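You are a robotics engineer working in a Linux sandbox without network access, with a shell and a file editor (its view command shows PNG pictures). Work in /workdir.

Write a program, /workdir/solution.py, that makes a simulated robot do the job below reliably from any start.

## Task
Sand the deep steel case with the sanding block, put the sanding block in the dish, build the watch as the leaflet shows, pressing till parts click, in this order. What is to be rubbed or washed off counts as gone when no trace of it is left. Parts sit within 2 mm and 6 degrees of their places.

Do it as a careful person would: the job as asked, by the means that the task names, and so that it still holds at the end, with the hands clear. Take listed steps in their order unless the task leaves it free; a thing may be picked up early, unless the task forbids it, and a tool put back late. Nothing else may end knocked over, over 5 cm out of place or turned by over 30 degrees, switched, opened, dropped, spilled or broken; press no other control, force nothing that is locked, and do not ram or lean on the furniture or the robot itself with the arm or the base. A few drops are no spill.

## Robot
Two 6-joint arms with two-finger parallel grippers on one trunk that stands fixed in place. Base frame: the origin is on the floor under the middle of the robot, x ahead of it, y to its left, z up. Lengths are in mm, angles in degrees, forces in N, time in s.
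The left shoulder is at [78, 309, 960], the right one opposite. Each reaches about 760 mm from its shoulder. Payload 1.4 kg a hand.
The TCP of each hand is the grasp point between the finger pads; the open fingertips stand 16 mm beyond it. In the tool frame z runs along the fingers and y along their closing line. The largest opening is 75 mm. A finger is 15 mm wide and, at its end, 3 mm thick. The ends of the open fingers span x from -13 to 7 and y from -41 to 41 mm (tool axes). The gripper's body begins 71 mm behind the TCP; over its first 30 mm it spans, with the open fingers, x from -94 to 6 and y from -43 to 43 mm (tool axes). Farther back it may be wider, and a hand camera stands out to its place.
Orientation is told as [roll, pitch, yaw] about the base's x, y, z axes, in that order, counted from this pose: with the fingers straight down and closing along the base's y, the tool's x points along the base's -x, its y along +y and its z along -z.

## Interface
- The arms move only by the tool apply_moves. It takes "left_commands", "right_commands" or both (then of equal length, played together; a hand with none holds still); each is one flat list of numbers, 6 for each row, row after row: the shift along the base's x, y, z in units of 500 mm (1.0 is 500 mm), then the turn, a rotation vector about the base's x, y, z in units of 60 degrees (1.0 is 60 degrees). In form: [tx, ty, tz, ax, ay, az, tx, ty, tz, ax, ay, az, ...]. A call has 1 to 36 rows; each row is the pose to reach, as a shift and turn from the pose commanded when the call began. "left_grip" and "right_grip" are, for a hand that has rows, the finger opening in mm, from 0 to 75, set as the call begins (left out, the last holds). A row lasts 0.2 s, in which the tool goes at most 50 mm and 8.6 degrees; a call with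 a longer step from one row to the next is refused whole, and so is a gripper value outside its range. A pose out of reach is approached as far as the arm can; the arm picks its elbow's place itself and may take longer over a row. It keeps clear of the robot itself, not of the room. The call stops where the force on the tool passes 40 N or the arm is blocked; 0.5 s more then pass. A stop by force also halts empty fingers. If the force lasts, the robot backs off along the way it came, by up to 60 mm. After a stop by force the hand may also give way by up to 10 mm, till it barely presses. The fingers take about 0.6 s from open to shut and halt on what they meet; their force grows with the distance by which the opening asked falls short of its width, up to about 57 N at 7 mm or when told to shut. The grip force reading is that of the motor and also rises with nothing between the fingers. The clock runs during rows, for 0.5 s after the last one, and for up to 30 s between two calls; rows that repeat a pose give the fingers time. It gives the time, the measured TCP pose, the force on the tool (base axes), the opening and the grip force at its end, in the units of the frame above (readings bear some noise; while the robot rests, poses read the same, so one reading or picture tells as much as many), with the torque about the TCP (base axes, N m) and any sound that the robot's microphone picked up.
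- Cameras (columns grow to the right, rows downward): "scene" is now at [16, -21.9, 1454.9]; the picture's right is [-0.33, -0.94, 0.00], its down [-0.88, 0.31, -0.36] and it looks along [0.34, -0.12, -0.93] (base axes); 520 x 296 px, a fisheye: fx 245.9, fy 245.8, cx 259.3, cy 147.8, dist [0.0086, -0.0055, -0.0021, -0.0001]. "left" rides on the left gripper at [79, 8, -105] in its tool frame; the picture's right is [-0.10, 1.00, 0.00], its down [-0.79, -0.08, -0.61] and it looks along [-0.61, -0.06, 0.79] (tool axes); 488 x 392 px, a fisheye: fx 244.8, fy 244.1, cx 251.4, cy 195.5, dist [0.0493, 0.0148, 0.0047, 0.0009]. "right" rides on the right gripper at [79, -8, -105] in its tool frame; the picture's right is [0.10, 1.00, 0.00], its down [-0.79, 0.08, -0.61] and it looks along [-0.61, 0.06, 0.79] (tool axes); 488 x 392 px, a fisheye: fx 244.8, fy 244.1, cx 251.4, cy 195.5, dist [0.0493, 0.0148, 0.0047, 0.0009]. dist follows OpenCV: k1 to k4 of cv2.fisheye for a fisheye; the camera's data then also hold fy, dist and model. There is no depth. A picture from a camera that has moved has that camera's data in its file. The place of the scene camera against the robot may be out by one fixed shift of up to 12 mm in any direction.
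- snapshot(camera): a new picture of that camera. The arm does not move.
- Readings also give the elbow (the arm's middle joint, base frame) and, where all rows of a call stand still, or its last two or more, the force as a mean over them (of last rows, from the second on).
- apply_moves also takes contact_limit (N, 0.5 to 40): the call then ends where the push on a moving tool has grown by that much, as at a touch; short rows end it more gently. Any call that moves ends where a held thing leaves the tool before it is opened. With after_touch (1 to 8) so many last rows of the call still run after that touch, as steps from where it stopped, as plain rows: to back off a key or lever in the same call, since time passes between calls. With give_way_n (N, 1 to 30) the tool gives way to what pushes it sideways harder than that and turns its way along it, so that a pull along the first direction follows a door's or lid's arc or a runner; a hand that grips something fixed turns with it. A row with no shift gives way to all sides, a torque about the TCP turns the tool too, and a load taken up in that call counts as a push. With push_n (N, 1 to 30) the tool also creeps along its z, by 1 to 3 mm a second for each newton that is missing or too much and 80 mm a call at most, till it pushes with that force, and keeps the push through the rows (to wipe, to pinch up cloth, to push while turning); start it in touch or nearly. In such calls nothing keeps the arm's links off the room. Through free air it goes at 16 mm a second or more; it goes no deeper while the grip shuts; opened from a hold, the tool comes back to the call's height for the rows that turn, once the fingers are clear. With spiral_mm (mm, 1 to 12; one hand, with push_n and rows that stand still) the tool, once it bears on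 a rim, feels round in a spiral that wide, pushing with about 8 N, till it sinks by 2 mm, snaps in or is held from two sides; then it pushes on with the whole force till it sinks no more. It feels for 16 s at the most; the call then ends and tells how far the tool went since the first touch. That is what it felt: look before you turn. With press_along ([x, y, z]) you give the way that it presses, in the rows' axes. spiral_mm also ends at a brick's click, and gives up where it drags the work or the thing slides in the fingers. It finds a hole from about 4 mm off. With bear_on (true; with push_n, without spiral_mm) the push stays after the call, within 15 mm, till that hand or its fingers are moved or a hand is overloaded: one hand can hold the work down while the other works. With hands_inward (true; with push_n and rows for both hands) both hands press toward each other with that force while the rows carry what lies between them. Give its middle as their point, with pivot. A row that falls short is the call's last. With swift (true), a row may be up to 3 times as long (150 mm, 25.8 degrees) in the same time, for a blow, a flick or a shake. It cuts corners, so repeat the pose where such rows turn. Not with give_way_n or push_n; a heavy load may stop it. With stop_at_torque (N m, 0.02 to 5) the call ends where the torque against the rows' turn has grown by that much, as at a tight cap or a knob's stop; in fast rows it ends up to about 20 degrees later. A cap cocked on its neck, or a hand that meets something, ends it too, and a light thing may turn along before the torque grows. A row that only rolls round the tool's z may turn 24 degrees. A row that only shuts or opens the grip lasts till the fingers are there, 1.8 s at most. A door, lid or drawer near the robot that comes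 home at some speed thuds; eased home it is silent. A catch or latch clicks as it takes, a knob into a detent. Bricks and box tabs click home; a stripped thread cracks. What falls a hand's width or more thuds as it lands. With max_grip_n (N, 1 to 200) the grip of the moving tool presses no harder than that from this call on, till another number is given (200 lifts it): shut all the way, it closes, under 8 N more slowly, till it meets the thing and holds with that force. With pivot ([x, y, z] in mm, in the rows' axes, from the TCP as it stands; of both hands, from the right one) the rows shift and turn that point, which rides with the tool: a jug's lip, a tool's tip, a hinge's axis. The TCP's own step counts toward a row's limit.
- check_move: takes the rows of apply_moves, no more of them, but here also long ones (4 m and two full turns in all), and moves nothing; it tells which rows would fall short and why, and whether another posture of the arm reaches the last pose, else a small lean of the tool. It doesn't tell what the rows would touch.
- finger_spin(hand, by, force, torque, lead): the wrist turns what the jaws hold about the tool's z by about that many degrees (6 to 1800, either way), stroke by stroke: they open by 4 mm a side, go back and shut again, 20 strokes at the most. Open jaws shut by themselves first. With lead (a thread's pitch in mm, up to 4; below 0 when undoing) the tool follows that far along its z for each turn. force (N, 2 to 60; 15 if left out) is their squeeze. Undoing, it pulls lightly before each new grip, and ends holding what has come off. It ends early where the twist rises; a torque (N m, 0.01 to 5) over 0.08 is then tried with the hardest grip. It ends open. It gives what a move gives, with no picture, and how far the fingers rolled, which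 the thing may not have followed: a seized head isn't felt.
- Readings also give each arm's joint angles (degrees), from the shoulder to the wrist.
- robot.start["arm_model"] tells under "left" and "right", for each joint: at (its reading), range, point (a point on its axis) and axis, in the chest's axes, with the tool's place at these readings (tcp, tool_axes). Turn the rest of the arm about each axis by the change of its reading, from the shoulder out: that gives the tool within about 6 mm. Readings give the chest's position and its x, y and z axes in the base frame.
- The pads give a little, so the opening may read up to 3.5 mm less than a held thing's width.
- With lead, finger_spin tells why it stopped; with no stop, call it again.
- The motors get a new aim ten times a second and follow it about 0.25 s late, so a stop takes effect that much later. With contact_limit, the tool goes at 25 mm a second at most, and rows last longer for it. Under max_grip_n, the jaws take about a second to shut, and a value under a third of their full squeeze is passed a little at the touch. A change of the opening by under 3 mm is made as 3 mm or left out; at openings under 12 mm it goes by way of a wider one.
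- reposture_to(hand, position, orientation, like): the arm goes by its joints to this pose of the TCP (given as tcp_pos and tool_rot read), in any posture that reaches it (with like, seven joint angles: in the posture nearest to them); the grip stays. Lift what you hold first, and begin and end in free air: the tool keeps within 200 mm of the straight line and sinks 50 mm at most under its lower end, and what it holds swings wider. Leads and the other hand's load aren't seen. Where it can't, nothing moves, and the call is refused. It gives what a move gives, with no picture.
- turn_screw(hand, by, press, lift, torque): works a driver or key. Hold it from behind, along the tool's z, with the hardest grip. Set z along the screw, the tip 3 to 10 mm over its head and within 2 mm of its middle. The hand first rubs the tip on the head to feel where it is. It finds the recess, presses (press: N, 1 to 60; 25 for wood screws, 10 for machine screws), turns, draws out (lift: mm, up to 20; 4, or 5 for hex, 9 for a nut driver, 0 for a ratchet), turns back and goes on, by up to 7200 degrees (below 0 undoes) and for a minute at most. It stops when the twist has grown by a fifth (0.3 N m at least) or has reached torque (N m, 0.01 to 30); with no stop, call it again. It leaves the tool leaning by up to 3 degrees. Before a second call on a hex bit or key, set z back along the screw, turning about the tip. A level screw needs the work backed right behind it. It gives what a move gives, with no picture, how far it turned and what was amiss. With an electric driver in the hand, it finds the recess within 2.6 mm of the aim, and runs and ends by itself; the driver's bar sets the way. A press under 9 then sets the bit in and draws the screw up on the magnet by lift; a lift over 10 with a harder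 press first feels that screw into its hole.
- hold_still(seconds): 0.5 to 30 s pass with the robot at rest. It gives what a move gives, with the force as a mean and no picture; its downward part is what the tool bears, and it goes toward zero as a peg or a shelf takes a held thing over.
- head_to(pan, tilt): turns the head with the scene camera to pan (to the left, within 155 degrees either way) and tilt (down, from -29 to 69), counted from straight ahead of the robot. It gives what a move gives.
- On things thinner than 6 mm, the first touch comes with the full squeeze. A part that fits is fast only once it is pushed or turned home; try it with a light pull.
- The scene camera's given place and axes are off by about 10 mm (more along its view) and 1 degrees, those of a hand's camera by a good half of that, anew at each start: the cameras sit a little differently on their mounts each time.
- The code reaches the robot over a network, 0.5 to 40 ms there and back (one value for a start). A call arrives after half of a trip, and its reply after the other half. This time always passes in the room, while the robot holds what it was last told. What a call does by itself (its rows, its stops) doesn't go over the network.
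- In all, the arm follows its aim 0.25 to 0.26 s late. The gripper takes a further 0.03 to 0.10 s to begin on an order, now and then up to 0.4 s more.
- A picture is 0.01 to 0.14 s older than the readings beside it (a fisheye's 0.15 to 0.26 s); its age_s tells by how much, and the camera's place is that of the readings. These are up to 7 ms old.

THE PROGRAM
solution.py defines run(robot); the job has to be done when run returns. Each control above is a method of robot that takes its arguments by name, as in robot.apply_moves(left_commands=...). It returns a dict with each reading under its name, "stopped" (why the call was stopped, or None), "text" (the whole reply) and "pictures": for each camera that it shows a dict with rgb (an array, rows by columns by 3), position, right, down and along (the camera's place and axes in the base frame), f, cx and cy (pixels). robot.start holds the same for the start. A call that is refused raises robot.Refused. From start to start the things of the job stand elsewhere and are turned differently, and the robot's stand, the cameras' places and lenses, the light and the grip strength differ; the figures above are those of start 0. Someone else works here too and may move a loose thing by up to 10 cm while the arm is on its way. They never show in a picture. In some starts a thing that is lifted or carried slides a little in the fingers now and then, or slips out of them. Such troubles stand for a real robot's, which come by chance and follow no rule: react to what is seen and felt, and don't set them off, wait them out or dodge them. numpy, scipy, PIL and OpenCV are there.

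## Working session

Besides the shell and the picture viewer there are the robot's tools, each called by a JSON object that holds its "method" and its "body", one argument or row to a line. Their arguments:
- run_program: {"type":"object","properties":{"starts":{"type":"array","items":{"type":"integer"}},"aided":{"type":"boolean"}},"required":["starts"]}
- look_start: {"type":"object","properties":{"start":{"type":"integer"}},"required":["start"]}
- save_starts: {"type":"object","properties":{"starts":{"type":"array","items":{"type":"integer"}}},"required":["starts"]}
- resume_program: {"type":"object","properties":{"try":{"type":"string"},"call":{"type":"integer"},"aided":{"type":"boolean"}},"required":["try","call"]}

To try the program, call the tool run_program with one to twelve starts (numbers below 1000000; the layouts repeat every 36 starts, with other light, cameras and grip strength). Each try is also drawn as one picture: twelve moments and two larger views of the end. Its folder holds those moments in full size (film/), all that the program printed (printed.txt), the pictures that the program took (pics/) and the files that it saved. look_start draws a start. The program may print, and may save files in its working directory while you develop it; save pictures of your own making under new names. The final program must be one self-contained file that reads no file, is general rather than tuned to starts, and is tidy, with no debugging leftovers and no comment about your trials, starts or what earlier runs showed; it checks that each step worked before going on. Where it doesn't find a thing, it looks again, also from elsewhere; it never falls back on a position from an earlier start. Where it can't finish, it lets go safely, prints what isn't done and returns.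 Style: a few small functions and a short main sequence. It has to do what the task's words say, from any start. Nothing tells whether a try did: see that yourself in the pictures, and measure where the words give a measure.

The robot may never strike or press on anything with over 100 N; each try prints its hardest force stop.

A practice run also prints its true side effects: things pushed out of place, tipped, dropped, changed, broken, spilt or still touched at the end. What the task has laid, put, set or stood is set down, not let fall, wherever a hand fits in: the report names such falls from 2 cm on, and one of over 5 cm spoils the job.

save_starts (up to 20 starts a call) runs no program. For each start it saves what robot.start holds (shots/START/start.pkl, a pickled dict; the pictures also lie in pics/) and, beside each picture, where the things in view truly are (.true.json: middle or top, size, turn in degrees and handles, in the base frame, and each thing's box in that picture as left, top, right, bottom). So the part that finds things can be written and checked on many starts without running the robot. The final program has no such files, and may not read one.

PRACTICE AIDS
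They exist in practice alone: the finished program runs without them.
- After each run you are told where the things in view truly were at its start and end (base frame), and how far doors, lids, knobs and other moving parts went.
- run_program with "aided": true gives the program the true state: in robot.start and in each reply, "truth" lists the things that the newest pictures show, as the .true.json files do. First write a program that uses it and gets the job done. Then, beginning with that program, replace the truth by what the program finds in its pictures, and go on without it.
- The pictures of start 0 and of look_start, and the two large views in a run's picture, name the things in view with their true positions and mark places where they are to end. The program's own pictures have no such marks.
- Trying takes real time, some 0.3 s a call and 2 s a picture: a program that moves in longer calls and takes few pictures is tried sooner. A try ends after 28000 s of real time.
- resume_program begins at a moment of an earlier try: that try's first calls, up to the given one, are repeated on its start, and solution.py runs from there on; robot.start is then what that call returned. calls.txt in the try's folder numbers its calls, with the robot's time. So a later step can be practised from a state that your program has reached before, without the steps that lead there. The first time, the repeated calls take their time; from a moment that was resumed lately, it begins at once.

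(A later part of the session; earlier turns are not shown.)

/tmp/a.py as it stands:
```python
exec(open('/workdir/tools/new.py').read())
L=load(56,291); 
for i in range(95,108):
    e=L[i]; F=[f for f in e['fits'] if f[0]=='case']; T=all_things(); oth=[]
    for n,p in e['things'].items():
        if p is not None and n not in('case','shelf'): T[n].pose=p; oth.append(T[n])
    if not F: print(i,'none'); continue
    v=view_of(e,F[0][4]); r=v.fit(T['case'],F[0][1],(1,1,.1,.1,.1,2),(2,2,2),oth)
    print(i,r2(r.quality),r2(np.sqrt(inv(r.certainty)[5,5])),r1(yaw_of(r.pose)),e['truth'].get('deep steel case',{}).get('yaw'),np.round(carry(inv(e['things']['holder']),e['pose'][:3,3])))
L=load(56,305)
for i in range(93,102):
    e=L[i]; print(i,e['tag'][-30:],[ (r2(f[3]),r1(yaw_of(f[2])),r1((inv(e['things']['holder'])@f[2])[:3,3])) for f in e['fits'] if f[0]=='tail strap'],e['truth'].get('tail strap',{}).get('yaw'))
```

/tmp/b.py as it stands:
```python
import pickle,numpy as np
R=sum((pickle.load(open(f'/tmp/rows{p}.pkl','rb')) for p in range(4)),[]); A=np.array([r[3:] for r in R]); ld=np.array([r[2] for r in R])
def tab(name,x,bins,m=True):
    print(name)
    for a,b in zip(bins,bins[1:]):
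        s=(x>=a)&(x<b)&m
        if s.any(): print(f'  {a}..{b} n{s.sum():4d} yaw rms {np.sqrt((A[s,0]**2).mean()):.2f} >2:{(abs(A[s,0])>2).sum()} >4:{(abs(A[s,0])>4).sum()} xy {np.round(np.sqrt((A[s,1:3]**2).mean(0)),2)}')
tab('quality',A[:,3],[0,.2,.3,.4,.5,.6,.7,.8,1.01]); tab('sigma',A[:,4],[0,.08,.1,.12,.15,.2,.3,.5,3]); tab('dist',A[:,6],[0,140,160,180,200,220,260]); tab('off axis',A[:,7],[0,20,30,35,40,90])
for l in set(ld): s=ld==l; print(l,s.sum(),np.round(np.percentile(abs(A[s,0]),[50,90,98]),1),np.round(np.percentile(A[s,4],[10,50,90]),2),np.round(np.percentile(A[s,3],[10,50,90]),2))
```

```bash
cd /workdir && ls && cat mk.sh && wc -l src/*.py && cat dev/slide.py
```

```text
__pycache__
dev
ev
lg
mk.sh
pics
rs
runs
shots
solution.py
src
st
start0
tools
v
#!/bin/bash
# ./mk.sh            -> clean solution.py
# ./mk.sh a.py b.py  -> src + dev/a.py + harness + dev/b.py ... ("H" stands for the harness)
cd /workdir; cat src/*.py > solution.py
for f in "$@"; do if [ $f = H ]; then cat dev/harness.py; else cat dev/$f; fi >> solution.py; done
python3 -m py_compile solution.py && wc -l solution.py
  107 src/10_geometry.py
  119 src/20_shapes.py
  110 src/25_things.py
  169 src/30_view.py
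  134 src/35_search.py
  276 src/40_arm.py
  195 src/50_bench.py
  130 src/60_plan.py
  286 src/70_handle.py
  261 src/80_job.py
 1787 total

def clear_dish(bench):
    say('WAY', r1(way_out(bench, bench.buckle)))
    slide_clear(bench, bench.buckle)
    say('WAY', r1(way_out(bench, bench.buckle)))
    take(bench, bench.buckle, (bench.case.pose @ at(z=7) @ bench.buckle.seat)[None], 0, ())
```

```bash
cd /workdir && cat src/70_handle.py
```

```text
# ------------------------------------------------------------------ looking around

OVERVIEW = [(-110, 0, 235), (-85, 70, 235), (-85, -70, 235), (-165, 0, 215), (-130, 105, 215), (-130, -105, 215)]
CLOSE_UP = [(-45, 35, 165), (-45, -35, 165)]
ACROSS_LUGS = [(-85, 0, 135), (-110, 0, 120), (-80, 45, 135), (-80, -45, 135), (-60, 0, 150)]
INTO_CASE = [(x, y, 165) for x in (0, -30) for y in (75, -75)] + [(-65, 0, 165), (-90, 0, 155), (-115, 0, 145)]
SURVEY = {"left": [(40, 130), (-70, 190), (-150, 40)], "right": [(-150, -130), (-130, -300), (0, -220)]}


def look_at(bench, point, eyes=OVERVIEW, arms=None):
    """Takes a picture of a point with a hand's camera at one of these offsets from it, rather an early one."""
    camera = np.array([79, 0, -105])
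    poses = np.array([frame(fingertips(yaw, lean)[:3, :3], np.add(point, eye)) @ at(*-camera)
                      for eye in eyes for yaw in range(-105, 106, 15) for lean in LEANS])
    x, y, z = ((inv(poses) @ [*point, 1])[:, :3] - camera).T
    astray = ((np.degrees(np.arctan2(-x, z)) - 14) / 6) ** 2 + (np.degrees(np.arctan2(y, z)) / 15) ** 2
    order = np.linspace(0, len(eyes) / 2, len(poses))
    arm, index = cheapest(bench, poses, 75, astray + order, arms=arms or bench.loaded)
    bench.use(arm)
    arm.travel(poses[index], None if arm.load else 75)
    return bench.look(arm)


def find_holder(bench, arm):
    """Ties an arm's readings to the holder; gives the view that shows it."""
    middle = (450, 0, TABLE) if bench.holder.pose is None else bench.holder.middle
    for offset in ((0, 0, 0), (90, 0, 0), (20, 90, 0), (20, -90, 0)):
        view = look_at(bench, np.add(middle, offset), arms=[arm])
        if arm.tied:
            return view
    raise Trouble("the holder is not to be seen")


def survey(bench):
    """Looks over the table, with both arms unless one is loaded, and notes where the loose things lie."""
    views = []
    for arm in bench.loaded or bench.arms:
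        if not arm.tied:
            views.append(find_holder(bench, arm))
        views += [look_at(bench, carry(bench.holder.pose, (x, y, 0)), arms=[arm]) for x, y in SURVEY[arm.side]]
    for thing in bench.loose:
        if not bench.holding(thing):
            bench.detect(views, thing)


def search(bench, thing, anew=False):
    """Looks for a thing around its last place, then all over the table."""
    last = bench.holder.middle - (100, 0, 0) if thing.pose is None else thing.middle
    if anew:
        thing.pose = None
    for offset in islice(bench.glances, 5):
        view = look_at(bench, (*last[:2] + offset, TABLE))
        for tray in bench.trays:  # it may have been moved with the tray that it lies on
            if tray is not thing:
                bench.detect([view], tray)
        if bench.detect([view], thing):
            return
    thing.pose = None
    survey(bench)
    if thing.pose is None:
        raise Trouble(f"the {thing.name} is not to be seen")


# ------------------------------------------------------------------ handling

def persist(step, *arguments, tries=12):
    """Repeats a step that runs into trouble."""
    for _ in range(tries):
        try:
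            return step(*arguments)
        except (Trouble, ValueError, cv2.error) as trouble:  # the last two: a picture gave nothing to go by
            print(trouble)
    raise Defeat(f"{tries} tries have failed")


def settle(bench, arm, goal, point, within, below=0.0, aside=0.0):
    """Brings a point of the tool to where goal() wants it, within so far along the holder's axes; gives the last view.

    The way down is first tried out in free air, as it changes how the joints lie in their play.
    """
    def miss():
        return carry(arm.pose, point) - carry(goal(), point)

    def near():
        return norm(miss() @ bench.holder.pose[:3, :3] / within) < 1 + attempt / 6

    arm.arrive(at(*7 * UP + aside / 2) @ goal(), aside)
    bench.look(arm)
    bias = np.zeros(2)
    for attempt in range(10):
        arm.arrive(at(*-bias, -below) @ goal(), aside)
        bias = np.clip(bias + .4 * miss()[:2], -2, 2)
        if near() or attempt % 3 == 2:
            view = bench.look(arm)
            if near():
                return view
    arm.insist(False, goal(), "does not get to its place")


def hover(bench, thing, places, extra, then):
    """Brings the best hand over the thing and makes sure of where it lies; gives the arm and its hold."""
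    watcher, searched = None, False
    for attempt in range(6):
        arm, hold, _ = route(bench, thing, places, extra, then)
        there = norm(turn_of(inv(arm.pose) @ thing.pose @ hold)) < 12 and apart(arm.pose, thing.pose @ hold) < 20
        if arm is not watcher or not there:
            bench.use(arm)
            arm.travel(thing.pose @ hold, thing.opening)
        if arm is watcher and (there or attempt > 2):
            return arm, hold
        watcher = arm
        if not bench.detect([bench.look(arm)], thing) and not searched:
            search(bench, thing)
            watcher, searched = None, True
    raise Trouble(f"the {thing.name} does not stay where it was seen")


def take(bench, thing, places, extra, then):
    """Grips and lifts a thing with a hold that serves for one of the places."""
    if thing.pose is None:
        search(bench, thing)
    try:
        arm, hold = hover(bench, thing, places, extra, then)
    except Trouble:
        search(bench, thing, anew=True)
        raise
    view = settle(bench, arm, lambda: thing.pose @ hold, TIP, (1.8, 1.8, 1.1 + thing.sink / 3))
    if thing in view.things or thing not in bench.straps:  # a strap that a finger has tipped up would be flipped over
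        arm.grip(0, thing.sink, max_grip_n=thing.force)
    if abs(arm.width - thing.width) > 3.5:
        arm.shunned.append(arm.pose)
        if arm.width > 1.5:  # opened wider, the fingers might wedge themselves between two things
            arm.grip(min(arm.width + 8, thing.opening))
        search(bench, thing, anew=True)
        raise Trouble(f"the fingers missed the {thing.name}")
    arm.load, arm.held = thing, inv(arm.pose) @ thing.pose
    arm.held[1, 3] -= carry(arm.held, thing.centre)[1]
    arm.rise(20, 6, thing.aside * thing.pose[:3, 0])
    bench.look(arm)


def land(bench, arm, base, place, within, below=0.0):
    """Lowers the load to a place on the base thing, aiming so far below it."""
    def goal():
        return base.pose @ place @ inv(arm.held)

    arm.travel(goal())
    if base not in bench.look(arm).things and base in bench.loose:
        search(bench, base)
        arm.travel(goal())
        bench.look(arm)
    settle(bench, arm, goal, arm.held[:3, 3], within, below, arm.load.aside * (base.pose @ place)[:3, 0])


def let_go(arm):
    thing, arm.load = arm.load, None
    thing.pose = arm.pose @ arm.held
    arm.grip(thing.opening - 1)
    arm.rise(8, 4)
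    arm.rise(17)


def set_aside(bench, arm, spot):
    land(bench, arm, bench.holder, inv(bench.holder.pose) @ spot, 3.5, 4)
    let_go(arm)


def fetch(bench, thing, base, places, extra=0.0, then=()):
    """Gets the thing into a hand that reaches one of the places on the base thing; gives the arm and the place."""
    for spare_reach in (3, 4, 7, 10):
        if not bench.holding(thing):
            take(bench, thing, at(x=spare_reach) @ base.pose @ places, extra, then)
        arm, _, goal = route(bench, thing, base.pose @ places, extra)
        if isinstance(goal, int):
            return arm, places[goal]
        set_aside(bench, arm, goal)
    raise Trouble(f"no hand gets the {thing.name} to the {base.name}")


def lay_down(bench, thing):
    """Lays a thing on a free spot of the table."""
    arm, place = fetch(bench, thing, bench.holder, inv(bench.holder.pose) @ free_spots(bench, thing))
    set_aside(bench, arm, bench.holder.pose @ place)


def reach(bench, part, place, pads, opening, within, below=0.0):
    """Brings empty fingertips to one of these frames on a part that lies at this place; gives the arm."""
    poses = np.array([place @ pad @ fingertips(0, lean) for pad in pads for lean in LEANS])
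    arm, index = cheapest(bench, poses, opening, np.repeat([tilt_of(pad) / 3 for pad in pads], len(LEANS)), part)
    bench.use(arm)
    arm.travel(poses[index], opening)
    bench.look(arm)
    settle(bench, arm, lambda: poses[index], TIP, within, below)
    return arm


def reach_seat(bench, part, *how):
    return reach(bench, part, bench.case.pose @ part.seat, *how)


def slide_clear(bench, strap):
    """Draws a strap that lies low against something into the open, with the fingertips on its back."""
    shift = way_out(bench, strap)
    if strap.middle[2] > TABLE + 13 or not shift.any():
        return
    arm = reach(bench, strap, at(*strap.middle), turns(at(z=2), 15), 4, (2.5, 2.5, 3), -1)
    start, length = arm.pose, norm(shift)
    arm.play([arm.straining(arm.angles, -4 * UP, TIP)] * 2, 6)
    for share in np.arange(0, length + 20, 5) / length:
        aim = arm.straining(arm.joints(at(*share * shift) @ start), shift / length - 4 * UP, TIP)
        if not arm.play([aim] * 2, 6) or norm(carry(arm.pose, TIP) - carry(start, TIP)) > length - 2:
            break
    arm.play([arm.read])
    arm.rise(25, 6)
    search(bench, strap)


def press(bench, part, pads, opening):
    """Presses a part into its seat, harder and harder; an arm keeps up the hardest push for a moment only."""
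    arm = reach_seat(bench, part, pads, opening, (1.8, 1.8, 3.5), -.8)
    seat = bench.case.pose @ part.seat
    touch, point, part.pressed = arm.aim, carry(inv(arm.pose), seat[:3, 3]), True
    for force, step, give in ((5, 8, 3.3), (11, 8, 6), (18, 12, 6.5), (26, 20, 6.5), (38, 135, np.inf)):
        swift = step > 50
        free = arm.play([arm.straining(arm.angles, -force * UP, point, np.inf if swift else 60)] * 2, step, swift=swift)
        if bench.clicks or not free:
            break
        if carry(inv(seat) @ arm.pose, TIP_CORNERS)[:, 2].min() < pads[0][2, 3] - give:  # the fingers have met nothing
            part.pose = None
            break
    if free:
        arm.play([touch], 15)
    arm.rise(25)


def twist(bench, arm, angle):
    """Turns the hand round the case's axis."""
    axis = arm.aim @ inv(arm.pose) @ bench.case.pose
    arm.play([axis @ at(yaw=share * angle) @ inv(axis) @ arm.aim for share in (.25, .5, .75, 1, 1)])


def pinch(bench, part, yaws, angle=0.0):
    """Closes the fingers lightly round the top of the case, which centres the part on it, and turns it by an angle."""
    arm = reach_seat(bench, part, [at(z=-.5, yaw=yaw) for yaw in yaws], 56, (1.4, 1.4, 2))
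    for opening in (52, 48.5, 45, 41.5):  # a glass that is squeezed by its edge would spring away
        arm.grip(opening, max_grip_n=8)
    if angle:
        arm.rise(-2)
        twist(bench, arm, angle)
    arm.grip(56)
    arm.rise(25)


def sweep(bench, part, yaws):
    """Closes the fingers just over the rim of the case, which pushes in a part that hangs there."""
    arm = reach_seat(bench, part, [at(z=RIM - FLOOR, yaw=yaw) for yaw in yaws], 52, (1.2, 1.2, 1.2))
    for _ in range(4):
        arm.grip(34, max_grip_n=8)
        too_low = arm.width > 38
        arm.grip(52)
        if not too_low:
            break
        arm.rise(1)
    arm.rise(25)


def align(bench, strap):
    """Nearly closes the fingers round the far part of a strap, which swings it into line with the lugs."""
    pads = [at(share * strap.centre[0], 0, 2) @ frame(turn([roll, 0, 0])) @ at(z=-2.5 - abs(roll) / 5, yaw=yaw)
            for share in (1.3, 1.6) for roll in (0, 9, -9, 18, -18) for yaw in (0, 180)]
    arm = reach_seat(bench, strap, pads, 40, (.7, 3, 1.8))
    arm.grip(22, max_grip_n=8)
    arm.grip(34)
    arm.rise(25)


def spin_dial(bench, angle):
    """Turns the dial in the case with the fingertips on its face."""
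    arm = reach_seat(bench, bench.dial, turns(at(z=6.4)), 24, (1.5, 1.5, 1.6), -1)
    for force in (6, 6, 6, 3):  # the wrist gives a little each time, till both fingers bear
        arm.play([arm.straining(arm.angles, -force * UP, TIP)] * 2, 6)
    twist(bench, arm, angle)
    arm.play([arm.read])
    arm.rise(25, 6)
```

```bash
cd /workdir && cat lg; ./lg 74 342 'STEP 2' 70 | cut -c1-190
```

```text
#!/bin/bash
# lg run start 'pattern' nlines [occurrence] [exclude]
f=$(printf "/workdir/runs/%03d_start%d/log.txt" $((10#$1)) $2)
n=$(grep -n -- "$3" $f | sed -n "${5:-1}p" | cut -d: -f1)
tail -n +$n $f | grep -v -- "${6:-^zzz}" | head -${4:-30} | sed 's/  */ /g; s/\.0 / /g; s/-0 /0 /g' | cut -c1-${W:-200}
 103.2 STEP 2 @50
 103.2 > clear_dish @50
 103.2 WAY [-8.3 30.9 0]
 103.2 > slide_clear buckle strap @50
 133.9 regain [0 0.1 0] 30.7
 143.1 look #8 right (-163.8 -188.8 46.5 y0.1 t7.7) holder 0.94 shift [-0.1 0 0.1]
 149.1 arrive [-1.2 -1.1 -1.3] F [0.4, 0.1, -0.1]
 150.2 look #9 right (-164.1 -190.4 15.7 y0.2 t7.8) holder 0.91 shift [-0.3 0.2 0.1]
 156.5 arrive [0.6 -1.1 0.3] F [0.3, 0.8, 1.1]
 157.6 look #10 right (-162.2 -190.5 11.2 y0 t8.1) holder 0.91 shift [-0.2 0.1 0]
 159.5 drag [-4.1 -1.1 -3] [-2.9, -1.0, 1.7]
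 160.5 drag [-5.8 1.6 -3.2] [0.1, -0.2, 0.2]
 161.4 drag [-6.6 5.8 -3.2] [0.1, -0.8, 0.0]
 162.3 drag [-8 11.3 -3.3] [0.5, 0.1, 0.4]
 163.3 drag [-9.2 15.9 -3.2] [0.2, -0.5, 0.2]
 164.2 drag [-10.6 21.3 -3.1] [-1.2, -0.5, 0.5]
 165.3 drag [-12.1 26.1 -3.7] [0.6, -1.2, 2.4]
 166.2 drag [-13.8 30.3 -3.5] [-0.5, -0.7, -0.5]
 166.9 drag [-14.1 30.5 -3.6] [-0.2, -1.4, -1.1]
 168.7 > search buckle strap @77
 175.7 look #11 right (-180 -189.3 123.8 y-0.1 t7.5) holder 0.89 shift [0 0.5 0]
 175.7 detect parts board any ok #11 0.53 q 0.96 next [] (-113.5 141.5 1.2 y66.8 t0.5) T[-112 143 0..19 y-114 t0] E[-1.7 -1.6 1.7 0.8d]
 175.7 detect strap rest any ok #11 0.79 q 0.95 next [0.52] (-120.8 -238.5 -1 y73.2 t0.3) T[-121 -238 0..17 y-107 t0] E[0 -0.5 -0.5 0.2d]
 175.7 detect dish any ok #11 0.69 q 1.00 next [] (7.9 -224.7 -0.2 y90.1 t0.4) T[10 -225 0..14 y-90 t0] E[-2.4 0.3 0 0.1d]
 175.7 detect buckle strap any ok #11 0.65 q 0.48 next [0.46] (-154.1 -154.3 -1 y-106.9 t0.1) T[-167 -194 0..4 y73 t0] E[0.2 -1.1 -1.1 0.1d]
 175.7 WAY [-12 20.8 0]
 175.7 > take buckle strap 0 [] @83
 175.7 route buckle strap left tool (-157.2 -157.7 18.5 y-106.9 t20.8) lean 20 goal (-147.5 -26.6 0 y0 t0.0) cpu 10.7
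 193.4 regain [0 0 0] 17.7
 220.2 look #12 left (-155.7 -163.6 48.8 y-106.7 t20.8) holder 0.26 shift [0.4 0.2 -0.4]
 220.2 detect buckle strap any NO #12 0.39 q 0.22 next [0.21] (-156.4 -145.6 5.6 y-107.1 t0.9) T[-167 -194 0..4 y73 t0] E[-2.1 7.6 5.4 -0.1d]
 220.2 > search buckle strap @93
 224.9 regain [0.2 0.3 -0.2] 4.7
 255 look #13 right (-249.9 -119.3 126.8 y0.1 t7.7) holder 0.85 shift [0.1 -0.1 0]
 255 detect parts board any ok #13 0.58 q 0.95 next [0.06] (-112.5 142.3 0.9 y66.8 t0.6) T[-112 143 0..19 y-114 t0] E[-0.6 -0.8 1.4 0.8d]
 255 detect strap rest any ok #13 0.70 q 1.00 next [0.4] (-120.6 -237.8 -1.9 y73.1 t0.6) T[-121 -238 0..17 y-107 t0] E[0.3 0.1 -1.4 0.1d]
 255 detect dish any ok #13 0.49 q 1.00 next [0.37] (6.7 -223.4 0.4 y89.2 t0.1) T[10 -225 0..14 y-90 t0] E[-3.5 1.6 0.6 -0.8d]
 255 detect buckle strap any ok #13 0.54 q 0.52 next [0.43] (-153.4 -154.1 -0.3 y-107.2 t0.4) T[-167 -194 0..4 y73 t0] E[0.7 -0.9 -0.4 -0.2d]
 255 route buckle strap left tool (-156.6 -157.4 19.3 y-107.2 t20.9) lean 20 goal (-147.5 -26.6 0 y0 t0.0) cpu 10.4
 273.5 regain [-0.1 0 0] 18.5
 303.4 detect buckle strap ok #14 0.46 q 0.21 next [] (-156 -147.2 7.6 y-107 t14.8) T[-167 -194 0..4 y73 t0] E[-2.1 6.1 7.1 -0.0d]
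 303.4 look #14 left (-155.8 -162 44.8 y-107.2 t20.6) holder 0.25 shift [0.2 0.6 -1.1]
 303.4 detect buckle strap any ok #14 0.45 q 0.28 next [0.11] (-159.1 -154.1 0.1 y-107.3 t0.4) T[-167 -194 0..4 y73 t0] E[-5 -0.9 -0.2 -0.3d]
 303.4 route buckle strap right tool (-164.7 -157.5 18.9 y72.6 t20.1) lean -15 goal 0 cpu 9.9
 317.1 regain [0 0.2 -0.6] 13.7
 346.5 look #15 right (-162.3 -162.5 49 y72.5 t20.1) holder 0.72 shift [-0.1 -0.2 0.1]
 346.5 detect buckle strap any ok #15 0.80 q 0.40 next [0.52] (-153.3 -155.9 0.9 y-106.9 t1.7) T[-167 -194 0..4 y73 t0] E[1 -2.7 1.3 0.1d]
 346.5 route buckle strap left tool (-156.8 -158.9 20.5 y-106.9 t21.8) lean 20 goal (-147.5 -26.6 0 y0 t0.0) cpu 9.9
 362.9 regain [0.1 0.1 0] 16.4
 391.8 look #16 left (-154.8 -163.1 47.6 y-106.5 t21.8) holder 0.28 shift [0 1.1 -2.1]
 391.8 detect buckle strap any NO #16 0.43 q 0.29 next [0] (-156 -147.5 7.1 y-107.5 t14.3) T[-167 -194 0..4 y73 t0] E[-2.3 5.8 6.2 -0.5d]
 391.8 route buckle strap right tool (-159.3 -158.8 19.6 y73.2 t21.9) lean -15 goal 0 cpu 9.8
 405.6 regain [-0.6 0.7 -1.8] 13.8
 434.7 look #17 right (-156.9 -163.7 48.3 y72.9 t21.7) holder 0.68 shift [0.1 -0.2 0.1]
 434.7 detect buckle strap any ok #17 0.79 q 0.41 next [0.5] (-153.3 -155.6 1.7 y-106.9 t0.5) T[-167 -194 0..4 y73 t0] E[1.1 -2.5 1.6 0.1d]
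 434.7 route buckle strap right tool (-158.7 -159 20.5 y73.1 t20.0) lean -15 goal 0 cpu 9.5
 455.5 arrive [-0.2 0.1 -0] F [0.4, -0.9, 1.1]
 456.6 detect buckle strap ok #18 0.76 q 0.35 next [] (-153.2 -155 0.7 y-107 t0.5) T[-167 -194 0..4 y73 t0] E[1.1 -1.8 1 0.0d]
 456.6 look #18 right (-156.7 -164 12.4 y73.2 t19.9) holder 0.66 shift [-0.1 -0.1 -0]
 462.9 arrive [0.8 -0.3 4.6] F [0.4, 1.5, 4.7]
 468 arrive [0.8 1 4.5] F [-0.1, 1.9, 4.3]
 473.1 arrive [-0.1 0.3 4.4] F [-1.6, 1.2, 4.9]
 474.2 detect buckle strap ok #19 0.75 q 0.80 next [] (-152.4 -155.3 1 y-107.1 t0.4) T[-167 -194 0..4 y73 t0] E[1.8 -2.1 1.2 -0.1d]
 474.2 look #19 right (-157 -163.3 9 y73.4 t21.2) holder 0.70 shift [0 0 -0]
 480.2 arrive [0.6 0.1 4.3] F [-0.1, 1.4, 4.0]
 481.4 detect buckle strap ok #20 0.78 q 0.44 next [] (-152.3 -155.3 0.9 y-107.2 t0.5) T[-167 -194 0..4 y73 t0] E[1.9 -2.1 1.3 -0.2d]
 481.4 look #20 right (-155.2 -163.9 9.1 y73.1 t21.2) holder 0.67 shift [0 0 -0]
 486.6 grip 0 -> 0 drift [-0.9 -1.6 -0.6]
 486.6 > search buckle strap @176
 498.1 look #21 right (-127.3 -259.8 124.1 y0.5 t7.9) holder 0.94 shift [0.4 -0.2 0.2]
```

```bash
cd /workdir && cat src/60_plan.py src/80_job.py
```

```text
# ------------------------------------------------------------------ planning

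LEANS = (-15, -6, 2, 8, 14, 20, 25, 30, 35, 39)
MOST_LEAN = 45  # much more would bring the hand's camera down on the table
RELAY = 9  # what it costs to set a thing down and take it anew
SHELF_EDGE, SHELF_TOP = 172, 860  # by its own readings, the robot keeps its hands before or over its shelf


def hand_points(*widths):
    """Points on the hand that meet the things on the table first, and some in its camera's sight.

    The fingers move between these widths, the widest of which comes first.
    """
    corners = [finger[:4] + share * (finger[4:] - finger[:4]) for width in widths for finger in hand_hulls(width)[0:3:2]
               for share in (0, .1, .2, .35, .55, .8)]
    middles = [(points[:2] + points[2:]) / 2 for points in corners]
    sight, rail = [(75, 0, -80), (70, 0, -60), (62, 0, -40)], [(0, 53, -65), (0, -53, -65)]
    return np.vstack([*corners, *middles, *hand_hulls(widths[0])[1:], sight, rail])


def pose_costs(arm, poses, hand, heights):
    """What speaks against each of these tool poses; infinite where it is out of reach or the hand meets something."""
    def hand_at(tools):
        return np.einsum("nij,pj->npi", tools[:, :3, :3], hand) + tools[:, None, :3, 3]

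    flat = poses.reshape(-1, 4, 4)
    costs, angles = np.full(len(flat), np.inf), arm.joints(flat)
    room = arm.chain.room(angles)
    wrist = (flat @ [40, 0, -170, 1])[:, :2]
    near = np.flatnonzero((room > 3) & (norm(wrist - arm.chain.points[0, :2] * [1, -1], axis=1) > 230))
    if len(near):
        flat, (known, unknown) = flat[near], heights
        room = np.minimum(room[near], 5 + arm.chain.room(arm.joints(at(z=CRUISE - TABLE) @ flat)))
        points, as_read = hand_at(flat), hand_at(arm.chain.forward(angles[near])[0])
        off_shelf = np.maximum(as_read[..., 0] - SHELF_EDGE, as_read[..., 2] - SHELF_TOP).min(1)
        hit, close, doubtful, tall = (
            (layer[cells(points)] + TABLE - points[..., 2]).max(1).clip(0) for layer in
            (known, cv2.dilate(known, np.ones((5, 5))), unknown, np.where(unknown > 26, unknown + 10, -99)))
        cost = ((lean_of(flat) - 8) / 12) ** 2 + 5 * np.clip(1 - room / 18, 0, 1) ** 2 + .5 * (8 - off_shelf).clip(0)
        cost += .4 * close ** 2 + hit ** 2 + .1 * doubtful
        for pose in arm.shunned:
            cost += 8 * ((norm((flat - pose)[:, :3, 3], axis=1) < 9) & (norm(turn_of(flat @ inv(pose)), axis=1) < 10))
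        costs[near] = np.where((room > 0) & (off_shelf > -6) & (hit < 7) & (tall < 3), cost, np.inf)
    return costs.reshape(poses.shape[:-2])


def cheapest(bench, poses, width, extra=0.0, skip=None, arms=None):
    """The arm and the tool pose that serve best; an arm that is at work is liked better."""
    heights = bench.heights(skip)
    costs = np.array([pose_costs(arm, poses, hand_points(width), heights) + extra + .7 * (arm is not bench.active)
                      for arm in arms or bench.arms])
    arm, index = np.unravel_index(costs.argmin(), costs.shape)
    if costs.min() == np.inf:
        raise Trouble("no arm gets there")
    return (arms or bench.arms)[arm], index


def touching_down(arm):
    """How the load meets a level top: tipped if it has turned too far in the fingers, raised if they reach below it."""
    hold = inv(arm.held)
    tipped = frame(turn(max(lean_of(hold) - MOST_LEAN, 0) * hold[:3, 1]))
    return at(z=max(-arm.lowest(tipped @ hold), 0)) @ tipped


def free_spots(bench, thing):
    """A few poses for each yaw where the thing has room on the bare table before the holder."""
    clear = CELL * cv2.distanceTransform(bench.bare & (bench.heights(thing)[0] == 0), cv2.DIST_L2, 5)
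    middles = GRID[::10, ::10].reshape(-1, 2)
    middles = middles[(middles[:, 0] < bench.holder.pose[0, 3] - 50) & (abs(middles[:, 1]) < 260)]
    points, spots, arm = thing.edges[:, :2], [], bench.holding(thing)
    for yaw in range(0, 360, 30):
        pose = at(0, 0, TABLE, yaw) @ at(*-thing.corners.mean(0)[:2]) @ (touching_down(arm) if arm else at())
        room = clear[cells(middles[:, None] + points @ pose[:2, :2].T + pose[:2, 3])].min(1)
        order = np.argsort(norm(middles - [340, 0], axis=1) - 6 * np.minimum(room, 25))
        spots += [at(*middles[k]) @ pose for k in order[room[order] > 14][:25:8]]
    return np.array(spots)


def way_out(bench, thing):
    """The shift on the table that takes a thing away from what stands around it."""
    free = (np.add(*bench.heights(thing)) == 0).astype(np.uint8)
    room = CELL * (cv2.distanceTransform(free, cv2.DIST_L2, 5) - cv2.distanceTransform(1 - free, cv2.DIST_L2, 5))
    shifts = np.array([[*polar(length, angle), 0] for length in range(0, 50, 8) for angle in range(0, 360, 15)])
    ways = np.multiply.outer([1, .6, .3], shifts)[:, :, None] + carry(thing.pose, thing.edges[:, :3])
    least = room[cells(ways)].min(2)
    return shifts[np.argmax(np.minimum(least[0], 16) + least[1:].clip(max=0).sum(0) - .1 * norm(shifts, axis=1))]


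def route(bench, thing, places, extra=0.0, then=()):
    """The arm, its hold (the tool's pose on the thing) and the index of the place to go for.

    Where no hold serves both ends, a free spot to change the hold at is given instead of the index.
    A hold that also serves for one place of each set in then is liked better.
    """
    def costs(arm, poses, holds):
        return pose_costs(arm, poses[:, None] @ holds, hand, heights)

    def best(goals, toll):
        choices = [(np.inf, None, None, None)]
        for arm, (holds, first) in starts.items():
            total = first + costs(arm, goals, holds) + np.reshape(toll, (-1, 1))
            goal, hold = np.unravel_index(total.argmin(), total.shape)
            choices.append((total.min(), arm, holds[hold], goal))
        return min(choices, key=lambda choice: choice[0])

    hand, heights = hand_points(thing.opening - 1, thing.width + 1), bench.heights(thing)
    every = np.array([grip @ fingertips(0, lean) for grip in thing.grips for lean in LEANS])
    starts = {arm: (inv(arm.held)[None], np.zeros(1)) for arm in bench.arms if arm.load is thing}
    for arm in [] if starts else bench.arms:
        first = costs(arm, thing.pose[None], every)[0] + .7 * (arm is not bench.active)
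        first += np.repeat([norm((grip[:2, 3] - thing.centre[:2]) / (25, 3)) ** 2 + tilt_of(grip) / 3
                            for grip in thing.grips], len(LEANS))
        first += .5 * (norm(turn_of(inv(arm.pose) @ thing.pose @ every), axis=1) > 4)
        first += sum(np.minimum(costs(arm, later, every).min(0) / len(then), RELAY) for later in then)
        if first.min() < np.inf:
            keep = np.argsort(first)[:min(90, np.isfinite(first).sum())]
            starts[arm] = every[keep], first[keep]
    cost, arm, hold, index = best(places, extra)
    spots = free_spots(bench, thing) if cost > RELAY + 3 else []
    if len(spots):
        at_place = {arm: (costs(arm, places, every) + np.reshape(extra, (-1, 1))).min(0) for arm in bench.arms}
        onward = np.min([(costs(arm, spots, every) + at_place[arm]).min(1) for arm in bench.arms], 0)
        relay = best(spots, onward + RELAY)
        if relay[0] < cost:
            return relay[1], relay[2], spots[relay[3]]
    if cost == np.inf:
        raise Trouble(f"no hold on the {thing.name} serves")
    return arm, hold, int(index)


# ------------------------------------------------------------------ the job

IN_DISH = turns(at(z=DISH_FLOOR))
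FLOOR_MAP = np.dstack([*np.mgrid[-18:18:.5, -18:18:.5], np.full((72, 72), FLOOR)])
QUARTERS = (45, -45, -135, 135)
CROSSWISE = range(-60, -29, 15), range(30, 61, 15)
# The block is tipped, so that the flat of its sole bears on the rim in one quarter: its edges would catch.
ON_RIM = np.array([turns(at(yaw=angle) @ at(20.3, 0, RIM) @ frame(turn([0, 5, 0])) @ at(-4)) for angle in QUARTERS])


def watch_case(bench):
    """Measures how the case is turned in the holder; gives the view."""
    view = look_at(bench, bench.case.pose[:3, 3], ACROSS_LUGS)
    bench.active.insist(bench.case in view.things, bench.active.pose, "does not make out the case")
    return view


def rust_left(bench):
    """By how many per cent the brownest patch of the case's floor is browner than the floor at large."""
    view = look_at(bench, bench.case.pose[:3, 3], INTO_CASE)
    pixels, eye = view.project(carry(bench.case.pose, FLOOR_MAP)), carry(inv(bench.case.pose), view.pose[:3, 3])
    at_rim = FLOOR_MAP + eye * (RIM - FLOOR) / eye[2]
    shown = view.shows(pixels) & (norm(np.array([FLOOR_MAP, at_rim])[..., :2], axis=3).max(0) < 15)
    bench.active.insist(shown.sum() > 1000, bench.active.pose, "does not see into the case")
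    if view.sample(pixels, view.materials["yellow"])[shown].mean() > .7:
        raise Defeat("the case has left its holder")
    brown = np.log(view.sample(pixels).clip(1)) @ (100, 0, -100)
    patches = gaussian_filter(brown * shown, 5)[shown] / gaussian_filter(1.0 * shown, 5)[shown]
    return patches.max() - np.median(patches)


def rub(arm, spot, strokes=40, force=8.0, reach=13.0):
    """Strokes the block along its length about the spot where it lies.

    The soft arm drags it by a sideways force, which is corrected by where each stroke ends.
    """
    def aim(side):
        push = spot[:3, :3] @ [side * drags[side], across, -force]
        pose = spot @ at(reach * side) @ inv(arm.held)
        return arm.straining(arm.joints(pose), push, carry(arm.held, (-reach * side, 0, 0)), most=60)

    sole, drags, across = arm.held[:3, 3], {1: .35 * force, -1: .35 * force}, 0.0
    on_rim = arm.play([arm.straining(arm.angles, -force * UP, sole)] * 2, 12)
    spot = frame(spot[:3, :3], carry(arm.pose, sole))
    for side in [1, -1] * (strokes // 2):
        if on_rim:
            free = arm.play([aim(side)] * 2, 35)
            x, y, _ = carry(inv(spot) @ arm.pose, sole)
            on_rim = free and abs(x) < 2 * reach and abs(y) < reach
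            drags[side] = np.clip(drags[side] + .05 * (reach - side * x), 1, .7 * force)
            across -= .04 * y
    arm.play([arm.read] * 2, 20)
    arm.rise(20)
    arm.insist(on_rim, arm.pose, "lost its way on the rim")


def sand_quarter(bench, quarter):
    """Sands one quarter of the case with a hold that leaves the arm some reach to spare."""
    arm = bench.holding(bench.block)
    if arm and (carry(inv(arm.held), TIP)[2] < 4 or lean_of(inv(arm.held)) > MOST_LEAN):
        lay_down(bench, bench.block)  # it has slid or turned so far in the fingers that it is to be taken anew
    farther = at(x=10) @ ON_RIM
    radial = (ON_RIM[quarter, :, :2, 0] @ polar(1, QUARTERS[quarter])) ** 2
    later = [*bench.case.pose @ farther, bench.dish.pose @ IN_DISH]
    arm, place = fetch(bench, bench.block, bench.case, farther[quarter], radial, later)
    place = at(x=-10) @ place @ at(-carry(inv(arm.held), TIP)[0])
    land(bench, arm, bench.case, place, (2.5, 2.5, 4), 1.5)
    rub(arm, bench.case.pose @ place)


def sand(bench):
    """Sands for one more round than it takes till no rust shows, for its last traces are too faint for the camera."""
    clean = 0
    for _ in range(5):
        for quarter in np.repeat(range(len(QUARTERS)), 2):
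            persist(sand_quarter, bench, quarter)
        left = persist(rust_left, bench)
        clean += left < 6.5
        if clean == 2:
            return
    if left > 13:
        raise Defeat("the rust does not come off")


def clear_dish(bench):
    """Lays a strap that is in the way on the bare table."""
    if bench.dish.pose is None:
        search(bench, bench.dish)
    for strap in [strap for strap in bench.straps if strap.pose is not None]:
        points = carry(inv(bench.dish.pose) @ strap.pose, strap.edges[:, :3])
        if bench.holding(strap) or (norm(points[:, :2], axis=1) < 36).any():
            lay_down(bench, strap)


def block_in_dish(bench):
    view = look_at(bench, bench.dish.middle)
    return bench.detect([view], bench.block) and apart(bench.block.pose, bench.dish.pose) < 20


def put_block_away(bench):
    if bench.dish.pose is None:
        search(bench, bench.dish)
    if bench.holding(bench.block) or not block_in_dish(bench):
        arm, place = fetch(bench, bench.block, bench.dish, IN_DISH)
        land(bench, arm, bench.dish, place, 3.5, 4)
        let_go(arm)
        if not block_in_dish(bench):
            raise Trouble("the block is not in the dish")


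def lay_on_case(bench, part, places, within, extra=0.0):
    """Lets a part go just over one of these places on the case."""
    arm, place = fetch(bench, part, bench.case, at(z=part.drop) @ places, extra)
    land(bench, arm, bench.case, place, within)
    let_go(arm)
    part.pose, part.pressed = bench.case.pose @ at(z=-part.drop) @ place, False
    bench.look(arm)


def seen_seated(bench, part):
    return any(part in look_at(bench, part.middle, [eye]).things and bench.seated(part, part.pose) for eye in CLOSE_UP)


def drop_in(bench, part, places):
    """The ring and the dial lie loose on the floor of the case."""
    if not bench.at_seat(part):
        lay_on_case(bench, part, places, (.9, .9, 2.5))
    for yaws in (*CROSSWISE, None):
        if seen_seated(bench, part):
            return
        if yaws and bench.at_seat(part):
            sweep(bench, part, yaws)
    search(bench, part, anew=True)
    raise Trouble(f"the {part.name} is not in its seat")


def fit_ring(bench):
    drop_in(bench, bench.ring, turns(bench.ring.seat))
    bench.fitted(bench.ring)


def fit_dial(bench):
    """Twelve o'clock goes toward the lugs, however the case is turned."""
    dial = bench.dial
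    if not bench.holding(dial):
        watch_case(bench)
    drop_in(bench, dial, dial.seat[None])
    for allowed in (3.5, 4, 4.5, 5, 5.5, 5.5, 6):
        watch_case(bench)
        askew = yaw_of(inv(bench.case.pose) @ dial.pose)
        if abs(askew) < allowed:
            return bench.fitted(dial)
        spin_dial(bench, -askew)
    raise Trouble("the dial is askew")


def click_in(bench, part, pads, opening):
    """Presses a part that lies at its seat till it clicks; tells whether it did, else notes where it lies."""
    if not bench.clicks and bench.at_seat(part):
        press(bench, part, pads, opening)
    if not bench.clicks:
        bench.detect([look_at(bench, bench.case.middle)], part)
        return False
    bench.fitted(part)
    return True


def fit_cover(bench, part, height, opening):
    """The glass and the bezel are not gripped again on the case, which would lift it, but nudged to its middle."""
    if not bench.at_seat(part):
        lay_on_case(bench, part, turns(part.seat), (.8, .8, 1.6))
    if not click_in(bench, part, turns(at(z=height), 15), opening):
        for yaws in CROSSWISE:
            if bench.at_seat(part):
                pinch(bench, part, yaws)
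        raise Trouble(f"the {part.name} did not click")


def straighten(bench):
    """Turns the case by its bezel till its lugs point along the holder's bar."""
    for _ in range(4):
        watch_case(bench)
        askew = yaw_of(inv(bench.holder.pose) @ bench.case.pose)
        if abs(askew) < 2.5:
            return
        with suppress(Trouble):  # a little askew is better than not fitted
            pinch(bench, bench.bezel, range(0, 360, 15), -askew)


def line_up(bench, strap):
    """A strap keeps the direction that it has when it clicks."""
    for _ in range(3):
        if not bench.detect([look_at(bench, strap.middle, CLOSE_UP + ACROSS_LUGS)], strap, anywhere=False):
            search(bench, strap)
        if not bench.at_seat(strap) or abs(yaw_of(inv(bench.case.pose @ strap.seat) @ strap.pose)) < 1.8:
            return
        with suppress(Trouble):
            align(bench, strap)


def strap_pads(rise):
    """One fingertip goes on the strap; the other, higher by rise, goes on the glass and keeps the case from tipping."""
    slope = frame(turn([0, np.degrees(np.arcsin(rise / 40.6)), 0]))
    return [at(9, 0, 5.3, swing) @ slope @ at(-20.3, yaw=yaw) for swing in range(-12, 13, 6) for yaw in (90, -90)]


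def fit_strap(bench, strap):
    rolls = np.array([0, 7, -7, 14, -14])  # a far strap is reached with a leaning hand
    places = np.array([strap.seat @ frame(turn([roll, 0, 0]), abs(roll) / 6 * UP) for roll in rolls])
    if not bench.clicks and (strap.pressed or not bench.at_seat(strap)):
        if not bench.holding(strap):
            straighten(bench)
        lay_on_case(bench, strap, places, (.5, 1, 2), abs(rolls) / 2)
    for rise in (11, 12.5):
        if not bench.clicks and bench.at_seat(strap):
            straighten(bench)
            line_up(bench, strap)
        if click_in(bench, strap, strap_pads(rise), 38):
            return
    raise Trouble(f"the {strap.name} did not click")


def finish(bench, arm):
    """Sets down what the hand still holds, if need be right where it is, and takes the hand away."""
    try:
        if arm.load:
            persist(lay_down, bench, arm.load, tries=3)
    except Defeat:
        if arm.load:
            arm.play([at(z=TABLE - arm.lowest(arm.pose)) @ arm.aim], 5, contact_limit=10)
            let_go(arm)
    arm.park()


def run(robot):
    bench = Bench(robot)
    steps = [("finding the things", survey),
             ("clearing the dish", clear_dish),
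             ("sanding the case", sand),
             ("putting the block in the dish", put_block_away),
             ("fitting the ring", fit_ring),
             ("fitting the dial", fit_dial),
             ("fitting the glass", fit_cover, bench.glass, 5, 8),
             ("fitting the bezel", fit_cover, bench.bezel, 6.8, 39),
             ("fitting the buckle strap", fit_strap, bench.buckle),
             ("fitting the tail strap", fit_strap, bench.tail),
             ("making sure that the block is still in the dish", put_block_away),
             ("squaring the watch in its holder", straighten)]
    for number, (_, step, *arguments) in enumerate(steps):
        try:
            persist(step, bench, *arguments)
        except Defeat as failure:
            print(f"{failure}; not done: {', '.join(name for name, *_ in steps[number:])}")
            break
    for arm in bench.arms:
        try:
            persist(finish, bench, arm, tries=3)
        except Defeat as failure:
            print(f"{failure}; not done: taking the {arm.side} hand away")
```

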